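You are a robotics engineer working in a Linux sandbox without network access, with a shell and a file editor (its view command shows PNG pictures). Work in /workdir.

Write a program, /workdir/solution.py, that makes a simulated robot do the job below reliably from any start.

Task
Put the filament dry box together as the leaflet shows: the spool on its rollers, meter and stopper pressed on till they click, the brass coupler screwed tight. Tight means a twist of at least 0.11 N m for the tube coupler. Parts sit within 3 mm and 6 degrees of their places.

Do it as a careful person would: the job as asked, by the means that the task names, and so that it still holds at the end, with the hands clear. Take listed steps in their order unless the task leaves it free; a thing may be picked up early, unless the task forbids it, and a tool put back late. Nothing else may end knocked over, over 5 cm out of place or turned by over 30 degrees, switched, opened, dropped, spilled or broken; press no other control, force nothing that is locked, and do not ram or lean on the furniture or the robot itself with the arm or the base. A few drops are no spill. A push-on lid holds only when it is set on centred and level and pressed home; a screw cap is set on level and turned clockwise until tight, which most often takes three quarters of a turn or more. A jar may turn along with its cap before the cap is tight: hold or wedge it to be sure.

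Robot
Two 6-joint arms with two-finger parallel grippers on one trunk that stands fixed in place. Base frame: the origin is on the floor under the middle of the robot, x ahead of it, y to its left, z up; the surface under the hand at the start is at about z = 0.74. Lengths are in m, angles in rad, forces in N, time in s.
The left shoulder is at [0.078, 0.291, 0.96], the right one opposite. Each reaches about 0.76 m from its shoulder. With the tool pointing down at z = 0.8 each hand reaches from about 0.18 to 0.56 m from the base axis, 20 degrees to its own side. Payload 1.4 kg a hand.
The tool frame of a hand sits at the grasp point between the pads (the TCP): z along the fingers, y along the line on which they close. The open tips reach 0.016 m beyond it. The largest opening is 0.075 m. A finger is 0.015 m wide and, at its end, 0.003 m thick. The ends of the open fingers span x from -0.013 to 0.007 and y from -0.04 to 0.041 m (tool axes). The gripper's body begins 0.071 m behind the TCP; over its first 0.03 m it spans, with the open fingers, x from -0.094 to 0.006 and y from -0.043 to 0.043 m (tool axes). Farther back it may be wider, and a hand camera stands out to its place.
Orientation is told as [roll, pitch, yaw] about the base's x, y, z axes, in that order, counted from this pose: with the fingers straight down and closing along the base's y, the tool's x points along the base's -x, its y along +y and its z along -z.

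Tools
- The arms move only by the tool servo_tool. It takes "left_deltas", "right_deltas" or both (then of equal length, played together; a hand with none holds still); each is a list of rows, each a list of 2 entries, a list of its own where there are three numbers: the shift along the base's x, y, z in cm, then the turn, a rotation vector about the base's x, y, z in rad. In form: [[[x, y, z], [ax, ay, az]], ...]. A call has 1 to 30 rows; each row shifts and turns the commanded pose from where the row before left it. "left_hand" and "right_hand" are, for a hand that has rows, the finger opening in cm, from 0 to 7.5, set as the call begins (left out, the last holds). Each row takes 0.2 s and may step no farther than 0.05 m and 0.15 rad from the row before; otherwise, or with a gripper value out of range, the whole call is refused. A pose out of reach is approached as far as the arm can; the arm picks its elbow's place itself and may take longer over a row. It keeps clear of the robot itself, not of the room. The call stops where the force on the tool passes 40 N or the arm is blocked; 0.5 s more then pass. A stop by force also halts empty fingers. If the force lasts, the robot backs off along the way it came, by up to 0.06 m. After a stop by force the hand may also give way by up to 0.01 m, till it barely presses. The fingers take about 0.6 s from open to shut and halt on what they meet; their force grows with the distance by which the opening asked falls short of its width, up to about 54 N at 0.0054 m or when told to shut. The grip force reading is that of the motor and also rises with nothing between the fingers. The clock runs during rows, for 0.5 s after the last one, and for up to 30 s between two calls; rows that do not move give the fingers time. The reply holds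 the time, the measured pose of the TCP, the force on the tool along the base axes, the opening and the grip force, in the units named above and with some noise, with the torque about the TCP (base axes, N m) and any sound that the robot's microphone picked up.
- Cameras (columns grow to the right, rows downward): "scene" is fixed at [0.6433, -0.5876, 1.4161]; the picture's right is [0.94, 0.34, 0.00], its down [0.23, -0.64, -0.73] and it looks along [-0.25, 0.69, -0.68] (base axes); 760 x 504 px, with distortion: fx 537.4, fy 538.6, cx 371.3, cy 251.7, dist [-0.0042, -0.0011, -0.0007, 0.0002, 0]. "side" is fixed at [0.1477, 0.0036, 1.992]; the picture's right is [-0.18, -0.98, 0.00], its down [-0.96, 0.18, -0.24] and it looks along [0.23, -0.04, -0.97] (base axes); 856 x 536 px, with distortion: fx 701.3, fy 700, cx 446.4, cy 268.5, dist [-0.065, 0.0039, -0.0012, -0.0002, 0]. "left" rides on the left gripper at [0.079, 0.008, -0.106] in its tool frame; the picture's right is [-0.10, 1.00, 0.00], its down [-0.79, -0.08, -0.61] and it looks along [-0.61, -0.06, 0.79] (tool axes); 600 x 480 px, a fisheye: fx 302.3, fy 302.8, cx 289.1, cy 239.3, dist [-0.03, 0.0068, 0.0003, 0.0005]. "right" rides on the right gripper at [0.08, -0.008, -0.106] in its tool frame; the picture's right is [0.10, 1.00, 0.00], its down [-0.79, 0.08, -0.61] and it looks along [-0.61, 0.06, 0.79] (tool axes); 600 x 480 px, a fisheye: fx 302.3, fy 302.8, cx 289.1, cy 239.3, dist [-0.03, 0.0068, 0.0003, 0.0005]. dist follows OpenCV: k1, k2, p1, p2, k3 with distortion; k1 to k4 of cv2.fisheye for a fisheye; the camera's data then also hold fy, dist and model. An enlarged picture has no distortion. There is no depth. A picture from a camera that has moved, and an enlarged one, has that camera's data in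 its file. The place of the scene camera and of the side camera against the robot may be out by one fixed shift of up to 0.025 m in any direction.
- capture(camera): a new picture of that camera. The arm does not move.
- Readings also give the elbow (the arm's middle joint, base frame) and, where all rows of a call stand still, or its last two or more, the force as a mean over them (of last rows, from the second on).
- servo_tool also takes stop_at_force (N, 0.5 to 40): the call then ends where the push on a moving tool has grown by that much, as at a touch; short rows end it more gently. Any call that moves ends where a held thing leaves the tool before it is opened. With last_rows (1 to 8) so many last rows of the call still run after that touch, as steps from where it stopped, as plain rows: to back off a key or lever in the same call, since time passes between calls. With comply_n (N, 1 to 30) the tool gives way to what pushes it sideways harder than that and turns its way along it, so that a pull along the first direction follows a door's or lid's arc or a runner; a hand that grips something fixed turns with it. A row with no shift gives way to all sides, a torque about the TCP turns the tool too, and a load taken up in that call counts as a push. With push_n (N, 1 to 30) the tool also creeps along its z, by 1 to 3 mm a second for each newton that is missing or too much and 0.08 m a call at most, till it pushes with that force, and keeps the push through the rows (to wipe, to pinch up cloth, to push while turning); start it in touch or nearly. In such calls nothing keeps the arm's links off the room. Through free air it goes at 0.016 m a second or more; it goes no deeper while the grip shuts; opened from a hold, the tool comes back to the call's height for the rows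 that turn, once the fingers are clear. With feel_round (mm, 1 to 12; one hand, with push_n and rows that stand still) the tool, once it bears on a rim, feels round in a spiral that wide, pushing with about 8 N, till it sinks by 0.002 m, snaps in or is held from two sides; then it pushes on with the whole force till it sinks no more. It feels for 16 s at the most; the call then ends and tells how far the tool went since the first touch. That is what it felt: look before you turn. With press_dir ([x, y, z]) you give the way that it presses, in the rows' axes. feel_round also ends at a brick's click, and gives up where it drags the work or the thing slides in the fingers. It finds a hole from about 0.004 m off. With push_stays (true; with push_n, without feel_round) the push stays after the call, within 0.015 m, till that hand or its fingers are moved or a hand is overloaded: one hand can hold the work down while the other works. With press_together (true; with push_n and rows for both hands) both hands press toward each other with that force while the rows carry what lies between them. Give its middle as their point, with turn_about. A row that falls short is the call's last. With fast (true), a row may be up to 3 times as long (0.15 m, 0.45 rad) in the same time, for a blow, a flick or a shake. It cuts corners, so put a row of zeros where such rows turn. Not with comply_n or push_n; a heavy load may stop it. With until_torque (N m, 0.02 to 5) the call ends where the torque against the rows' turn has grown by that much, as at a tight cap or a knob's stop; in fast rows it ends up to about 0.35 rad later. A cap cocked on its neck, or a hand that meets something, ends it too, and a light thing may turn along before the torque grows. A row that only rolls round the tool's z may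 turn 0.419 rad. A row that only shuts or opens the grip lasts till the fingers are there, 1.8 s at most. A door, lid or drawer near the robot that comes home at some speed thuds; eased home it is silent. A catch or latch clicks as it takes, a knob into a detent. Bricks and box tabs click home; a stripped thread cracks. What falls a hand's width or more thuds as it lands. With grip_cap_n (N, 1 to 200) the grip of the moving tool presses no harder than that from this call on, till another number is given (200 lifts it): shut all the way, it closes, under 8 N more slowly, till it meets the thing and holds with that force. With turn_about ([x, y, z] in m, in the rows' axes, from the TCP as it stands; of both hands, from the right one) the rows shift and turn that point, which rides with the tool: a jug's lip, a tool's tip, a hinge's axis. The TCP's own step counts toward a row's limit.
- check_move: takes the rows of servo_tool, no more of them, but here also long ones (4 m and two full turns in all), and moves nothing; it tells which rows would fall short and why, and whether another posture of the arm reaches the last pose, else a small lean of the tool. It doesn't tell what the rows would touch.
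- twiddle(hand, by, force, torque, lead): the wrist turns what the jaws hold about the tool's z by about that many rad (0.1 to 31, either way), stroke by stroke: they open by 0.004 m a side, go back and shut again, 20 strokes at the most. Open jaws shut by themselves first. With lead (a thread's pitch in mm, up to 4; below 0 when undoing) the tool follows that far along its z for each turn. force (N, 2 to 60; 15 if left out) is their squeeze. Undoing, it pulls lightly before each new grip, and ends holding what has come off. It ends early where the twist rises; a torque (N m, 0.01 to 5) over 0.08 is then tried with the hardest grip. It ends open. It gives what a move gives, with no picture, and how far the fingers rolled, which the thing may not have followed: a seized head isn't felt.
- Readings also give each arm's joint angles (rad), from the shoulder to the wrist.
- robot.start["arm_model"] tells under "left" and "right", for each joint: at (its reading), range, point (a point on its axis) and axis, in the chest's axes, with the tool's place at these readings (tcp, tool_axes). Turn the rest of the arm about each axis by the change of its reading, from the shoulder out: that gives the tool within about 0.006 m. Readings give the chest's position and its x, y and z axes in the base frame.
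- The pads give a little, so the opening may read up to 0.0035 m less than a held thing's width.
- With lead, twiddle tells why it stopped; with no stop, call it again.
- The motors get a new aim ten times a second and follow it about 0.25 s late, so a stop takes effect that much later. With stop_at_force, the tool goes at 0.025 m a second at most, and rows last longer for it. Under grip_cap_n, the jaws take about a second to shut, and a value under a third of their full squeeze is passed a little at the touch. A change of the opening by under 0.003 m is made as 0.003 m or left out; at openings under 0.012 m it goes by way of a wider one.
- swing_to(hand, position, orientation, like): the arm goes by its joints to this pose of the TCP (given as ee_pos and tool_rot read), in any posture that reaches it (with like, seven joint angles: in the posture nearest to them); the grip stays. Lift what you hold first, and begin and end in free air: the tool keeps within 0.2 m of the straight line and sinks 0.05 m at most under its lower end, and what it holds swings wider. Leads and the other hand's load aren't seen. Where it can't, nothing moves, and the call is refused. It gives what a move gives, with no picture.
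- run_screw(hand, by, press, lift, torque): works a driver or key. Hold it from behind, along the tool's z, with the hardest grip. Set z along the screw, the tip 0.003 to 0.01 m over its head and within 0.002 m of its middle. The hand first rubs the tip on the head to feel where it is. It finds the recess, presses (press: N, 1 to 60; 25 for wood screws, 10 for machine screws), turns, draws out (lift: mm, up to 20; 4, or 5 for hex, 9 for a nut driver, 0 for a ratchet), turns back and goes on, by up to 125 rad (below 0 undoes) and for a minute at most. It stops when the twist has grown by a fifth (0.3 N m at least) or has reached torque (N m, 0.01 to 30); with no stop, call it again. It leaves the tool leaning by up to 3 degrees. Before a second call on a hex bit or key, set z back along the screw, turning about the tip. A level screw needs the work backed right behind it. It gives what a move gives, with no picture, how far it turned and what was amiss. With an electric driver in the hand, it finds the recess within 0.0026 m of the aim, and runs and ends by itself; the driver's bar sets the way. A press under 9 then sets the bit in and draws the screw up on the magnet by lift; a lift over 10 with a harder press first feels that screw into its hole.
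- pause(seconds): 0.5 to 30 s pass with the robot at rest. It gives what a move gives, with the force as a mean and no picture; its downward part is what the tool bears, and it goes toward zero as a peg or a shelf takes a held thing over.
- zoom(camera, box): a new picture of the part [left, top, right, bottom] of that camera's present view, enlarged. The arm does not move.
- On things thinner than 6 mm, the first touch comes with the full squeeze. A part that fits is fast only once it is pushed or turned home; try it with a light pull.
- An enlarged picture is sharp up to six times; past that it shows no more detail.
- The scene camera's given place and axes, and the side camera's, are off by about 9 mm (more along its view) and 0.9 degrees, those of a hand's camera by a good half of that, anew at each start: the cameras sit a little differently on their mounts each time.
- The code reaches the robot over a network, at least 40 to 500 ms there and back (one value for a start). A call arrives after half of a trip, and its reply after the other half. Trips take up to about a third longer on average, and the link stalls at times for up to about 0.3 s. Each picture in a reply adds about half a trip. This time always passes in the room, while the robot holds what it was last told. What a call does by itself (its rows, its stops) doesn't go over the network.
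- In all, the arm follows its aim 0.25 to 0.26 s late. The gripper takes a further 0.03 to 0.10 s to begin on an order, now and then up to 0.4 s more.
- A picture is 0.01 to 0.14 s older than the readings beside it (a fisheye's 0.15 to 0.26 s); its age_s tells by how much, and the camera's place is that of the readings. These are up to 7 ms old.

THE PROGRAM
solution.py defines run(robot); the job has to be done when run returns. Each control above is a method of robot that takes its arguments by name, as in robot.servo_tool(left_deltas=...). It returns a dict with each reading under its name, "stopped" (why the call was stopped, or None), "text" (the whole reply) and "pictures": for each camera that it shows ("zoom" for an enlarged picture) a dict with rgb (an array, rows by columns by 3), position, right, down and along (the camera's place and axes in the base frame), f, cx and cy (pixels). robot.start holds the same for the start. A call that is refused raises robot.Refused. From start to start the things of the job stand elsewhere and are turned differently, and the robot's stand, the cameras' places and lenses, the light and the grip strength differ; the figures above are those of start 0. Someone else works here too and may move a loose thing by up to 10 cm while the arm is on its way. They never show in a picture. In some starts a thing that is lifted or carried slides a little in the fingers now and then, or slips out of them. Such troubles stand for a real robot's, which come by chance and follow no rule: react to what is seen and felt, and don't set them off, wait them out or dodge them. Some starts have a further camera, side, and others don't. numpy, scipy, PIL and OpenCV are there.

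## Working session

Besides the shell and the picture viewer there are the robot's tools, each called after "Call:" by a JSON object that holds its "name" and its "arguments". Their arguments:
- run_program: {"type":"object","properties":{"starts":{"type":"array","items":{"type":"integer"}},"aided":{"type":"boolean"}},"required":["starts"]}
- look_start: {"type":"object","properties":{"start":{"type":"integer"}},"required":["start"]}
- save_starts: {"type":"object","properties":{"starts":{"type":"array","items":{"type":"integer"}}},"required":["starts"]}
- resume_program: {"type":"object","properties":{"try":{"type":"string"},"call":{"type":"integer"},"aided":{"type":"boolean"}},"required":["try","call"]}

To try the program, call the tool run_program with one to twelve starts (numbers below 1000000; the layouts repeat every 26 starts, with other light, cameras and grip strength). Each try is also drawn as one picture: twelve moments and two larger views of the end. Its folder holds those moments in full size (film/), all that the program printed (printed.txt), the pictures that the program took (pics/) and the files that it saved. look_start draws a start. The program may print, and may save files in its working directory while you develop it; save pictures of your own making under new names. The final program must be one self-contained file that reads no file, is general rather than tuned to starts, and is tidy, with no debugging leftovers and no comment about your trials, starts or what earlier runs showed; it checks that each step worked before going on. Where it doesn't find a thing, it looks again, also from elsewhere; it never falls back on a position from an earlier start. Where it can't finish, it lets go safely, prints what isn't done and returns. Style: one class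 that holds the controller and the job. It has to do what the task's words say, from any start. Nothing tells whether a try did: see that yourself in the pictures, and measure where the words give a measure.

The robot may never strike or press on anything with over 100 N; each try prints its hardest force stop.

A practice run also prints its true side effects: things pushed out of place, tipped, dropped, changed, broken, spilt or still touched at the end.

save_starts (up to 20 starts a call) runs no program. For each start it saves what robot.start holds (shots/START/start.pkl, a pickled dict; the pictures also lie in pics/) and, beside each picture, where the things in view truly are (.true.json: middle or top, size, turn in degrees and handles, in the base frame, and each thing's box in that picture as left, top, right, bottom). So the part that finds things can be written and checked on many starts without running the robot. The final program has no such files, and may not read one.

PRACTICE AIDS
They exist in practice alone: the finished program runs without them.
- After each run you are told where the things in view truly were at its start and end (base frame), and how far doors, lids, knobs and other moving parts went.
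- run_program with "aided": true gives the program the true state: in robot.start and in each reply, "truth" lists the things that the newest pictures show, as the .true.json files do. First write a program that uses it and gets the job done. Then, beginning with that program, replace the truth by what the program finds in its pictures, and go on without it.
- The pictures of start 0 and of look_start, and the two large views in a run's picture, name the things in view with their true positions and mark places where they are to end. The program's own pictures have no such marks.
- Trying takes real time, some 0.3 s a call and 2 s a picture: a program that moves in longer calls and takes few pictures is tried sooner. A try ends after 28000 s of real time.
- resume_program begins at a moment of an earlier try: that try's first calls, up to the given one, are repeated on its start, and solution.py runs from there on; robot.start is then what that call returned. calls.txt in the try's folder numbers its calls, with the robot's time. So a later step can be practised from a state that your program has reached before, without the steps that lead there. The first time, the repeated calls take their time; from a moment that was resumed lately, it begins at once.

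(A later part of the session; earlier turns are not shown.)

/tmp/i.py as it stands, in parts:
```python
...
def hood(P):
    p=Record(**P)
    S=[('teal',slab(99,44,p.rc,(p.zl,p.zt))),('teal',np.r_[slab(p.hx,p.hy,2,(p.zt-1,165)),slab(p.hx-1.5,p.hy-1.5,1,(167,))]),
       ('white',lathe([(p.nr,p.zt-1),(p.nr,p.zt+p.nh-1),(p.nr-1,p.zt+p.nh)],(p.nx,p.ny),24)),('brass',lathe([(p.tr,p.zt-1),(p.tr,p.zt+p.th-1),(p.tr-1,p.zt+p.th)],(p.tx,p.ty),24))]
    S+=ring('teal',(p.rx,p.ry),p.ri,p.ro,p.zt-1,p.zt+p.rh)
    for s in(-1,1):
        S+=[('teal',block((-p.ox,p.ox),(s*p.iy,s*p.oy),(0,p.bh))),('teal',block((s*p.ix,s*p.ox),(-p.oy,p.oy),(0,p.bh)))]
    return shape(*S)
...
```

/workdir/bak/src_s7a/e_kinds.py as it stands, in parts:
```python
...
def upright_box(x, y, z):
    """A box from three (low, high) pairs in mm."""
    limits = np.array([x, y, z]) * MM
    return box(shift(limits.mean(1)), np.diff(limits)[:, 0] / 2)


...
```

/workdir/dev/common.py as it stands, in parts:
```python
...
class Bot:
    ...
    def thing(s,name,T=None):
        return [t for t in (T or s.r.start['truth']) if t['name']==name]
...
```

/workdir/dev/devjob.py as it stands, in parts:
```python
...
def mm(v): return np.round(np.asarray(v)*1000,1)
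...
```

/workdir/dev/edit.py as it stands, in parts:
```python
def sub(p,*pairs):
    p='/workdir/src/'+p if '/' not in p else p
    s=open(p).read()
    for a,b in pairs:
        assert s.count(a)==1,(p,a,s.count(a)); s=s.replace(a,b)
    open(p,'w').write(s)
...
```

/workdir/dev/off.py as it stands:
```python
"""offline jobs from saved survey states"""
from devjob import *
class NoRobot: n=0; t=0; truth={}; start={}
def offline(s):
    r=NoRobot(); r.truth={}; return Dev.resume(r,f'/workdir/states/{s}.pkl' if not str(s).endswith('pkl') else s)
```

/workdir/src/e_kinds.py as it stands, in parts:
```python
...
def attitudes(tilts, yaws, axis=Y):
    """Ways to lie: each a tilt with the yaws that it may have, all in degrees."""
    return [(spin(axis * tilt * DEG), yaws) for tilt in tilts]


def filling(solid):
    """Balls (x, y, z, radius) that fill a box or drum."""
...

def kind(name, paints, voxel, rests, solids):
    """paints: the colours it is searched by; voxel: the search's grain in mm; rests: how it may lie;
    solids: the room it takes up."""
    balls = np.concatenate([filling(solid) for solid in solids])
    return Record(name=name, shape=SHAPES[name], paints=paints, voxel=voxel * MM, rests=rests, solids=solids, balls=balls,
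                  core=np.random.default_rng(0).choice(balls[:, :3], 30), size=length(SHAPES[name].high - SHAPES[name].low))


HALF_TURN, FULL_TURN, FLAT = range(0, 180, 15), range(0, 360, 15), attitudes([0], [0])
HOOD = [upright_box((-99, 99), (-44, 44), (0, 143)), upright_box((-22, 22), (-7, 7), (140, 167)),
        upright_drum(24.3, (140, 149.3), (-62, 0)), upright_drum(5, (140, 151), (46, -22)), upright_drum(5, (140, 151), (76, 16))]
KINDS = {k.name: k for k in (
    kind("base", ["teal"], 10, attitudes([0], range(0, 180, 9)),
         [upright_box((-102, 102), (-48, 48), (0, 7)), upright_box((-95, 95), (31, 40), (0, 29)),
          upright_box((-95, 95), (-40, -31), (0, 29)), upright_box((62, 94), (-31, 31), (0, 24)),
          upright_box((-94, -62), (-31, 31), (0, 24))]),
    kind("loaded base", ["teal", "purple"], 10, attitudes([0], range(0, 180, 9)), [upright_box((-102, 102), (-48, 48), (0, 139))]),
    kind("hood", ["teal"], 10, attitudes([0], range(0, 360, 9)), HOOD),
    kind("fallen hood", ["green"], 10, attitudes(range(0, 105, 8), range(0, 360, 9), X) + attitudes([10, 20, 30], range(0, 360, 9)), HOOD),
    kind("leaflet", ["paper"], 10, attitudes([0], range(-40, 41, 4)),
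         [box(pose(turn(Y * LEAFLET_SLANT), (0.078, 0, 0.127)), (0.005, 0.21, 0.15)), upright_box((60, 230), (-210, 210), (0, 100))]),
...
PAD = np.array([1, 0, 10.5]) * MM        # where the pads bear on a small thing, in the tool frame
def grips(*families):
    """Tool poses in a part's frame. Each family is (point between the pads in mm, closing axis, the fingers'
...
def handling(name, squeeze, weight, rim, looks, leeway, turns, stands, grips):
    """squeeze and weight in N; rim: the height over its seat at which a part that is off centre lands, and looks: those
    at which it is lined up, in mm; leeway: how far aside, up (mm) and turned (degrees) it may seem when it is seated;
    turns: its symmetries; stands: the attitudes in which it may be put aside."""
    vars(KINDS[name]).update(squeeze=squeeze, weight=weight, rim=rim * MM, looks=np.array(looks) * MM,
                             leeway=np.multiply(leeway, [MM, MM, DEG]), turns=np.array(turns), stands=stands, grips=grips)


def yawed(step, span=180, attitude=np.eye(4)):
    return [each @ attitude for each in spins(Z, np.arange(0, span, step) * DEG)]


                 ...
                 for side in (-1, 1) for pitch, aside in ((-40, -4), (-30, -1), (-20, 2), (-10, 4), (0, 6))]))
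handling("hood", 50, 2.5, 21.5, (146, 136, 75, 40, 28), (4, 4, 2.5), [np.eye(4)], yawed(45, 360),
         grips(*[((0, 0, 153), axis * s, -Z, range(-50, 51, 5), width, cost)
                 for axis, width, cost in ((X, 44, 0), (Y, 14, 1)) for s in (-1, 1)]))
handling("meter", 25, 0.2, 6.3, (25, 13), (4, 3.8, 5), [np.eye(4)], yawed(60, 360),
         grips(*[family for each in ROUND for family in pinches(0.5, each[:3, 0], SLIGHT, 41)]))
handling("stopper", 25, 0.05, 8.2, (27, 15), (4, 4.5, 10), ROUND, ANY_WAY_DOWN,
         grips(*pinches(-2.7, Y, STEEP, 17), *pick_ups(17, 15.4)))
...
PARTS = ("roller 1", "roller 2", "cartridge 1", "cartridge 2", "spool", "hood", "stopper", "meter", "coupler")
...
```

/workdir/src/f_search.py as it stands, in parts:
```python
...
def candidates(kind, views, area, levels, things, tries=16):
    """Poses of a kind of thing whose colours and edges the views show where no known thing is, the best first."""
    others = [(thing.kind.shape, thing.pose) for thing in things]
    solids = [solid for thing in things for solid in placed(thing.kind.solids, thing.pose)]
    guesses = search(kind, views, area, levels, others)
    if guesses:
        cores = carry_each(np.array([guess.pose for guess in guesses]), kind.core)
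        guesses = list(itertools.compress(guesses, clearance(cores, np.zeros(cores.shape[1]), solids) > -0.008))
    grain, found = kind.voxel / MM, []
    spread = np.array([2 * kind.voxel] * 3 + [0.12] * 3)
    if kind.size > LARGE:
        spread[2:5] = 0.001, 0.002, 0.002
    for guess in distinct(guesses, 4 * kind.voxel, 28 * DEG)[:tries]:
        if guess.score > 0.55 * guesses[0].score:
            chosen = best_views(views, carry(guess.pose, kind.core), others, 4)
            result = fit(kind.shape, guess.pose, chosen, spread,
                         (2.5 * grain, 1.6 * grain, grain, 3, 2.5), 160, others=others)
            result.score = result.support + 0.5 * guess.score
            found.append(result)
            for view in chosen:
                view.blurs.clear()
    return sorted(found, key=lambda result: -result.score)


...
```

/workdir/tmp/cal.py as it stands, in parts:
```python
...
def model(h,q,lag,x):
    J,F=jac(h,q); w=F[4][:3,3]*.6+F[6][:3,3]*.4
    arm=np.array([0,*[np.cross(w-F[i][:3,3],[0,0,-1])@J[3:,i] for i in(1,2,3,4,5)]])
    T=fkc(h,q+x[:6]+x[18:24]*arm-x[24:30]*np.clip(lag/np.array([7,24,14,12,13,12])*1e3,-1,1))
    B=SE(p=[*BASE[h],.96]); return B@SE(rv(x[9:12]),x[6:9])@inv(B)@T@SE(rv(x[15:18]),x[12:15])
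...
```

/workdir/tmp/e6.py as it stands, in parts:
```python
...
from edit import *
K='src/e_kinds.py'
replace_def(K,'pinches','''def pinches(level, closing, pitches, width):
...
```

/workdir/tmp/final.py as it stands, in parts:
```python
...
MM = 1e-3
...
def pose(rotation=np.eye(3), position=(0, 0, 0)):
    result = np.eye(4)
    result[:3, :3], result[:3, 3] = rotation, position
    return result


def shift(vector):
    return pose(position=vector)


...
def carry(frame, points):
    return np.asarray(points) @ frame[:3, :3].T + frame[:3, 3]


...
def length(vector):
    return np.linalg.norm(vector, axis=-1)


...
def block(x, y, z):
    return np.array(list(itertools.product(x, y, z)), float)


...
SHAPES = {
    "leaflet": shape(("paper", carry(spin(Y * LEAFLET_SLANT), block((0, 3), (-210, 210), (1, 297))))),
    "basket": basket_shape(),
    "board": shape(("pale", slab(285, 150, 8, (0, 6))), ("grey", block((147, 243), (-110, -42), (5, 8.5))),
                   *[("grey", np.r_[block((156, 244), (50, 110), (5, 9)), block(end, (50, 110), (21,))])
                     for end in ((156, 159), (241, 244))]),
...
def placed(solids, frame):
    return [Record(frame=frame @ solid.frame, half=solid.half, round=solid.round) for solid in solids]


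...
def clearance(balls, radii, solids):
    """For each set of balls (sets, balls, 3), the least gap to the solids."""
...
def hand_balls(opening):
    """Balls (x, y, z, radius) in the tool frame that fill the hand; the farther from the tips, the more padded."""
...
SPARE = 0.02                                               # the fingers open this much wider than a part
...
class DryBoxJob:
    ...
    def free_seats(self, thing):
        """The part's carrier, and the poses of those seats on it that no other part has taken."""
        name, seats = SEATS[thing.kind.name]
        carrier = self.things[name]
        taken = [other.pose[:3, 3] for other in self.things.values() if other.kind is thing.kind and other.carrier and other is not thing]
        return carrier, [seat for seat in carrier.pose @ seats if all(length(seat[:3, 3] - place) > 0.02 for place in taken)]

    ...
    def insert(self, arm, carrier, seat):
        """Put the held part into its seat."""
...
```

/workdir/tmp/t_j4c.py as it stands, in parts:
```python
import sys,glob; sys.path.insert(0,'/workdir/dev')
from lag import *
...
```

View /workdir/tmp/m.png

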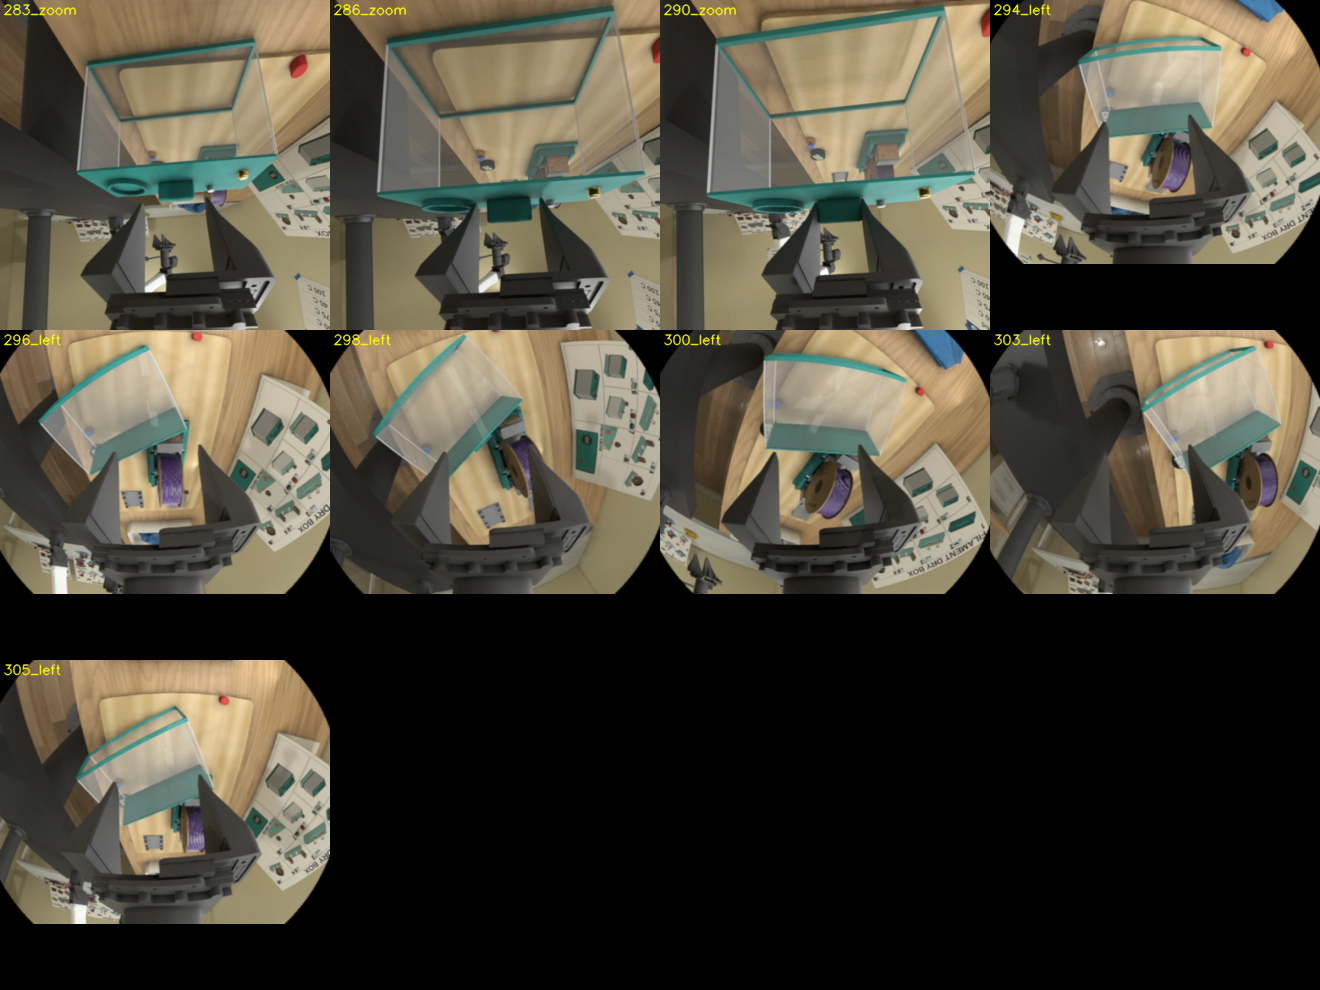

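```bash
cd /workdir && grep -l "hood slipped" runs/0[23]*/log.txt runs/0[23]*/printed.txt 2>/dev/null; for f in $(grep -l "hood slipped" runs/0[23]*/log.txt); do echo == $f; n=$(grep -n "hood slipped" $f | head -1 | cut -d: -f1); sed -n "$((n-9)),$((n+5))p" $f | cut -c1-230; done
```

```text
runs/032_start32/log.txt
runs/034_start47/log.txt
runs/034_start55/log.txt
runs/038_start106/printed.txt
== runs/032_start32/log.txt
[307 730s]   refit spool sup 0.52 seen 0.47 moved [-0.   0.   0.2  0.   1.   2.8]
[307 730s]   judge spool seated [0.9 0.7] 0.4deg False 0.00 [([0.0, 0.0, 79.5], 180.0, 40)]
[307 730s] TAKE hood right cost 0.54 width 44 tilt 29 to base
[309 742s]   refit hood sup 0.50 seen 0.75 moved [  3.2   1.   -0.6   2.9 -10.4   1.3]
[312 748s]   settle [-1.2  0.5  4.1] -> [-0.2 -1.   1.9 -2.6 -6.3 -0.9] 2 steps
[314 751s]   refit hood sup 0.50 seen 0.71 moved [-0.9 -0.5 -0.4 -0.5  2.  -0. ]
[315 753s]   settle [-1.7 -0.4 -1.1] -> [-1.  -0.1 -0.7  4.6 -1.8  0.1] 1 steps
[318 758s]   hold open 43.8 sup 0.53 seen 0.72 moved [ 0.5  0.1 -0.2 -0.5  3.4  0.9]
[319 765s]   !! ['stopped in row 5 (right hand): the held thing left the tool.']
Trying again: the hood slipped out of the fingers.
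[320 766s] FIND hood [432.8  85.3 904.3]
    cand hood 1 levels 3s [(39, 82, [446, 68, 746]), (28, 71, [446, 68, 745]), (11, 48, [490, 16, 744])]
[331 798s]   found [442.4  65.5 829. ] z-axis [-0.04, -0.03, 1.0] [([0.433, 0.065, 0.829], 0)]
[331 798s] TAKE hood right cost 0.50 width 44 tilt 28 to base
[335 820s]   refit hood sup 0.53 seen 0.76 moved [ -4.4  -4.9  -1.8 -30.4  40.1  -2.4]
== runs/034_start47/log.txt
[239 544s]   refit spool sup 0.57 seen 0.59 moved [ 0.5 -0.6  1.7  1.4 -7.3 -0.6]
[239 544s]   judge spool seated [1.  0.9] 0.5deg False 0.00 [([0.0, -1.0, 79.5], 1.0, 7)]
[239 544s] TAKE hood right cost 1.03 width 44 tilt 35 to base
[241 564s]   refit hood sup 0.48 seen 0.74 moved [ 0.3  1.6 -0.3  8.1 -2.1  5.4]
[242 568s]   settle [ 0.7  0.1 -0.2] -> [ 0.7  0.1 -0.2 -0.7 -4.4 -3.2] 0 steps
[244 570s]   refit hood sup 0.44 seen 0.72 moved [-0.7  0.4  0.   2.8  2.3  0.5]
[249 588s]   settle [-2.4 -1.5 -3.1] -> [  2.9   2.3   1.3  26.1 -10.5  -4.1] 5 steps
[252 593s]   hold open 43.9 sup 0.45 seen 0.71 moved [ 0.2 -1.2  0.1  7.4  0.6 -1. ]
[253 601s]   !! ['heard: thud', 'stopped in row 8 (right hand): the held thing left the tool.']
Trying again: the hood slipped out of the fingers.
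[254 603s] FIND hood [468.  146.3 909.9]
    cand hood 1 levels 3s [(7, 18, [421, 82, 744]), (7, 17, [458, 234, 745]), (4, 16, [419, 81, 737])]
    cand hood 4 levels 3s [(7, 18, [421, 82, 744]), (7, 17, [458, 234, 745]), (4, 16, [419, 81, 737])]
    cand hood 1 levels 2s [(4, 23, [525, 271, 742]), (4, 20, [473, 263, 738]), (4, 18, [477, 231, 740])]
    cand hood 6 levels 2s [(4, 23, [525, 271, 742]), (4, 20, [473, 263, 738]), (4, 18, [477, 231, 740])]
== runs/034_start55/log.txt
[379 744s]   lower: off [ 0.6  0.5 -3.5] F [-1.1  0.9  2.3] 3 steps
[383 749s]   refit hood sup 0.48 seen 0.49 moved [ 1.  -0.7  0.6 -1.1 -1.4 -3.9]
[383 749s] TAKE hood left cost 1.42 width 44 tilt 45 to base
[386 762s]   refit hood sup 0.54 seen 0.40 moved [-5.8 -3.3  0.2  5.4  4.6  0.1]
[388 766s]   settle [ 0.7 -2.2  1.4] -> [ 0.1  0.5 -0.5  3.1 -6.5  2.2] 1 steps
[390 768s]   refit hood sup 0.64 seen 0.24 moved [-0.8  0.5 -0.7 -2.1 -1.6 -1. ]
[390 768s]   settle [-0.7  1.2 -0.1] -> [-0.7  1.2 -0.1  2.8 -6.3 -2.5] 0 steps
[393 772s]   hold open 45.0 sup 0.20 seen 0.22 moved [0. 0. 0. 0. 0. 0.]
[394 778s]   !! ['stopped in row 6 (left hand): the held thing left the tool.']
Trying again: the hood slipped out of the fingers.
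[395 779s] FIND hood [439.  223.  886.2]
    cand hood 1 levels 2s [(6, 19, [478, 128, 754]), (5, 18, [512, 119, 733]), (5, 17, [408, 155, 746])]
    cand hood 6 levels 3s [(6, 19, [478, 128, 754]), (5, 18, [512, 119, 733]), (5, 17, [408, 155, 746])]
    cand hood 1 levels 3s [(6, 22, [611, -22, 742]), (5, 22, [573, 0, 747]), (4, 20, [585, 1, 740])]
    cand hood 6 levels 3s [(6, 22, [611, -22, 742]), (5, 22, [573, 0, 747]), (4, 20, [585, 1, 740])]
```

```bash
cd /workdir && cat dev/edit.py && python3 - <<'EOF'
import sys; sys.path.insert(0,'/workdir/dev')
from edit import sub
sub('src/e_kinds.py',
('''    balls = np.concatenate([filling(solid) for solid in solids])
    return Record(name=name, shape=SHAPES[name], paints=paints, voxel=voxel * MM, rests=rests, solids=solids, balls=balls,
                  core=np.random.default_rng(0).choice(balls[:, :3], 30), size=length(SHAPES[name].high - SHAPES[name].low))
''','''    balls, model = np.concatenate([filling(solid) for solid in solids]), SHAPES[name]
    matter = model.corners[model.ends].mean(1) if solids is HOOD else balls[:, :3]      # the hood is hollow
    return Record(name=name, shape=model, paints=paints, voxel=voxel * MM, rests=rests, solids=solids, balls=balls,
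                  core=np.random.default_rng(0).choice(matter, 30), size=length(model.high - model.low))
'''))
EOF
cat > tmp/t_core.py <<'EOF'
import sys; sys.path[:0]=['/workdir/dev','/workdir/tmp']
from off import *
print(mm(KINDS['hood'].core).round().astype(int).tolist())
job=offline(0); hood=job.things['hood']
for name in PARTS[:6]:
    t=job.things[name]; c,s=job.free_seats(t); t.pose=s[0]; t.carrier=c
solids=[s for t in job.things.values() if t is not hood for s in placed(t.kind.solids,t.pose)]
old=np.random.default_rng(0).choice(hood.kind.balls[:,:3],30)
for core in (old,hood.kind.core): print(clearance(carry(hood.pose,core)[None],np.zeros(30),solids))
EOF
python3 tmp/t_core.py
```

```text
def sub(p,*pairs):
    p='/workdir/src/'+p if '/' not in p else p
    s=open(p).read()
    for a,b in pairs:
        assert s.count(a)==1,(p,a,s.count(a)); s=s.replace(a,b)
    open(p,'w').write(s)
def replace_def(p,name,text):
    """replace a function/method (with decorators) by new text"""
    import re
    p='/workdir/src/'+p if '/' not in p else p
    L=open(p).read().split('\n'); i=[k for k,l in enumerate(L) if re.match(r'\s*def '+name+r'\(',l)]; assert len(i)==1,(name,i); i=i[0]
    ind=len(L[i])-len(L[i].lstrip()); j=i+1
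    while j<len(L) and (not L[j].strip() or len(L[j])-len(L[j].lstrip())>ind): j+=1
    while not L[j-1].strip(): j-=1
    while L[i-1].strip().startswith('@'): i-=1
    new=text.strip('\n').split('\n') if text.strip() else []
    if not new and i>0 and not L[i-1].strip(): i-=1
    open(p,'w').write('\n'.join(L[:i]+new+L[j:]))
[[-62, -23, 149], [-53, 22, 149], [72, 19, 146], [42, -24, 150], [41, -21, 143], [-96, -44, 142], [97, -44, 143], [96, -44, 142], [-20, 7, 165], [-74, -21, 146], [-62, 24, 146], [-44, -10, 146], [76, 21, 146], [-46, 16, 142], [0, 41, 0], [-82, 11, 149], [-56, 22, 149], [-38, -3, 142], [-42, 5, 146], [0, -41, 0], [50, -22, 151], [-77, -19, 149], [-68, 22, 142], [-99, 40, 142], [47, -18, 151], [-59, -24, 142], [-38, 0, 146], [97, -44, 140], [-86, -3, 149], [-82, 11, 149]]
[-0.]
[0.]
```

```bash
cd /workdir && sed -i 's/print(clearance(carry(hood.pose,core)\[None\],np.zeros(30),solids))/print(mm(clearance(carry(hood.pose,core)[None],np.zeros(30),solids)))/' tmp/t_core.py && python3 tmp/t_core.py | tail -2
```

```text
[-10.]
[0.5]
```

```bash
cd /workdir && python3 - <<'EOF'
import sys; sys.path.insert(0,'/workdir/dev')
from edit import sub
sub('src/e_kinds.py',
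('''def kind(name, paints, voxel, rests, solids):
    """paints: the colours it is searched by; voxel: the search's grain in mm; rests: how it may lie;
    solids: the room it takes up."""
    balls, model = np.concatenate([filling(solid) for solid in solids]), SHAPES[name]
    matter = model.corners[model.ends].mean(1) if solids is HOOD else balls[:, :3]      # the hood is hollow
    return Record(name=name, shape=model, paints=paints, voxel=voxel * MM, rests=rests, solids=solids, balls=balls,
                  core=np.random.default_rng(0).choice(matter, 30), size=length(model.high - model.low))
''','''def kind(name, paints, voxel, rests, solids, core=None):
    """paints: the colours it is searched by; voxel: the search's grain in mm; rests: how it may lie;
    solids: the room it takes up; core: points where nothing else can be, to be given if it is hollow."""
    balls, model = np.concatenate([filling(solid) for solid in solids]), SHAPES[name]
    core = np.random.default_rng(0).choice(balls[:, :3], 30) if core is None else core
    return Record(name=name, shape=model, paints=paints, voxel=voxel * MM, rests=rests, solids=solids, balls=balls,
                  core=core, size=length(model.high - model.low))
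'''),
('''KINDS = {k.name: k for k in (''','''HOOD_CORE = block((-90, -30, 30, 90), (-42, 42), (3, 141)) * MM
KINDS = {k.name: k for k in ('''),
('''attitudes([0], range(0, 360, 9)), HOOD),''','''attitudes([0], range(0, 360, 9)), HOOD, HOOD_CORE),'''),
('''attitudes(range(0, 105, 8), range(0, 360, 9), X) + attitudes([10, 20, 30], range(0, 360, 9)), HOOD),''',
 '''attitudes(range(0, 105, 8), range(0, 360, 9), X) + attitudes([10, 20, 30], range(0, 360, 9)),
         HOOD, HOOD_CORE),'''),
('''handling("hood", 50, 2.5, 21.5, (146, 136, 75, 40, 28), (4, 4, 2.5), [np.eye(4)], yawed(45, 360),
         grips(*[((0, 0, 153), axis * s, -Z, range(-50, 51, 5), width, cost)
                 for axis, width, cost in ((X, 44, 0), (Y, 14, 1)) for s in (-1, 1)]))''',
'''handling("hood", 50, 2.5, 21.5, (146, 136, 75, 40, 28), (4, 4, 2.5), [np.eye(4)], yawed(45, 360),
         grips(*[((0, 0, 153), axis * s, -Z, range(-50, 51, 5), width, cost)
                 for axis, width, cost in ((X, 44, 0), (Y, 14, 1)) for s in (-1, 1)],
               *[((0, 0, 157), X * s, -Z, range(-90, -50, 10), 44, 1) for s in (-1, 1)],
               *[((end * 97.5, 0, depth), X * s, Z, [pitch], 2.5, 3)      # by an end wall, when it lies on its side
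                 for end in (-1, 1) for s in (-1, 1) for pitch, depth in ((-30, 18), (-45, 18), (-53, 15), (-60, 12))]))'''))
sub('src/f_search.py',
('''            result.score = result.support + 0.5 * guess.score
            found.append(result)
''','''            result.score = result.support + 0.5 * guess.score
            if all(length(result.pose[:3, 3] - thing.pose[:3, 3]) > 0.012 for thing in things if thing.kind is kind):
                found.append(result)
'''))
EOF
cat > tmp/t_g.py <<'EOF'
import sys; sys.path[:0]=['/workdir/dev','/workdir/tmp']
from off import *
K=KINDS['hood']
# hollow hood: walls, lid, fittings
walls=[upright_box((-99,99),(s*42.6-1.4,s*42.6+1.4),(0,143)) for s in(-1,1)]+[upright_box((s*97.5-1.2,s*97.5+1.2),(-44,44),(0,143)) for s in(-1,1)]+[upright_box((-99,99),(-44,44),(140,143))]+HOOD[1:]
for T,w,c in zip(K.grips.tools,K.grips.widths,K.grips.costs):
    if c==0 or w==0.014: continue
    B=hand_balls(w+SPARE); g=[clearance(carry(T@shift(-Z*d),B[:,:3])[None],B[:,3],walls)[0] for d in(0,.01,.02,.045)]
    print(mm(carry(T,PAD)),T[:3,2].round(2),T[:3,0].round(2),mm(g))
EOF
python3 tmp/t_g.py
```

```text
[  0.   0. 157.] [ 0.  1. -0.] [ 0. -0. -1.] [1.7 3.8 5.4 8.5]
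[  0.   0. 157.] [ 0.   1.  -0.2] [ 0.  -0.2 -1. ] [ 3.8  5.4  7.4 15.7]
[  0.   0. 157.] [ 0.   0.9 -0.3] [ 0.  -0.3 -0.9] [ 3.5  6.3 10.1 21.9]
[  0.   0. 157.] [ 0.   0.9 -0.5] [ 0.  -0.5 -0.9] [ 3.3  7.3 11.  25.9]
[  0.   0. 157.] [ 0. -1. -0.] [ 0.  0. -1.] [3.6 4.6 7.7 8.5]
[  0.   0. 157.] [ 0.  -1.  -0.2] [ 0.   0.2 -1. ] [ 3.8  5.4  9.3 15.7]
[  0.   0. 157.] [ 0.  -0.9 -0.3] [ 0.   0.3 -0.9] [ 3.5  6.3 11.2 22.8]
[  0.   0. 157.] [ 0.  -0.9 -0.5] [ 0.   0.5 -0.9] [ 3.3  7.3 11.  29.5]
[-97.5   0.   18. ] [ 0.  -0.5  0.9] [0.  0.9 0.5] [ 9.7 10.  10.  17.8]
[-97.5   0.   18. ] [ 0.  -0.7  0.7] [0.  0.7 0.7] [ 9.3  9.7 10.  10.9]
[-97.5   0.   15. ] [ 0.  -0.8  0.6] [0.  0.6 0.8] [6.3 7.3 7.3 7.4]
[-97.5   0.   12. ] [ 0.  -0.9  0.5] [0.  0.5 0.9] [3.7 5.1 5.  4.7]
[-97.5   0.   18. ] [0.  0.5 0.9] [ 0.  -0.9  0.5] [ 9.7 10.  10.  17.8]
[-97.5   0.   18. ] [0.  0.7 0.7] [ 0.  -0.7  0.7] [ 9.3  9.7 10.  10.9]
[-97.5   0.   15. ] [0.  0.8 0.6] [ 0.  -0.6  0.8] [6.3 7.3 7.3 7.4]
[-97.5   0.   12. ] [0.  0.9 0.5] [ 0.  -0.5  0.9] [3.7 5.1 5.  4.7]
[97.5  0.  18. ] [ 0.  -0.5  0.9] [0.  0.9 0.5] [ 9.7 10.  10.  17.8]
[97.5  0.  18. ] [ 0.  -0.7  0.7] [0.  0.7 0.7] [ 9.3  9.7 10.  10.9]
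[97.5  0.  15. ] [ 0.  -0.8  0.6] [0.  0.6 0.8] [6.3 7.3 7.3 7.4]
[97.5  0.  12. ] [ 0.  -0.9  0.5] [0.  0.5 0.9] [3.7 5.1 5.  4.7]
[97.5  0.  18. ] [0.  0.5 0.9] [ 0.  -0.9  0.5] [ 9.7 10.  10.  17.8]
[97.5  0.  18. ] [0.  0.7 0.7] [ 0.  -0.7  0.7] [ 9.3  9.7 10.  10.9]
[97.5  0.  15. ] [0.  0.8 0.6] [ 0.  -0.6  0.8] [6.3 7.3 7.3 7.4]
[97.5  0.  12. ] [0.  0.9 0.5] [ 0.  -0.5  0.9] [3.7 5.1 5.  4.7]
```

```bash
cd /workdir; ls; wc -l src/* ; diff -rq src bak/src_038
```

```text
bak
dev
pics
runs
shots
solution.py
src
start0
states
tmp
   145 src/a_geometry.py
   253 src/b_fit.py
    86 src/c_models.py
   218 src/d_arms.py
   177 src/e_kinds.py
   177 src/f_search.py
   355 src/g_control.py
   239 src/h_survey.py
   328 src/i_hands.py
   284 src/j_job.py
  2262 total
Files src/e_kinds.py and bak/src_038/e_kinds.py differ
Files src/f_search.py and bak/src_038/f_search.py differ
```

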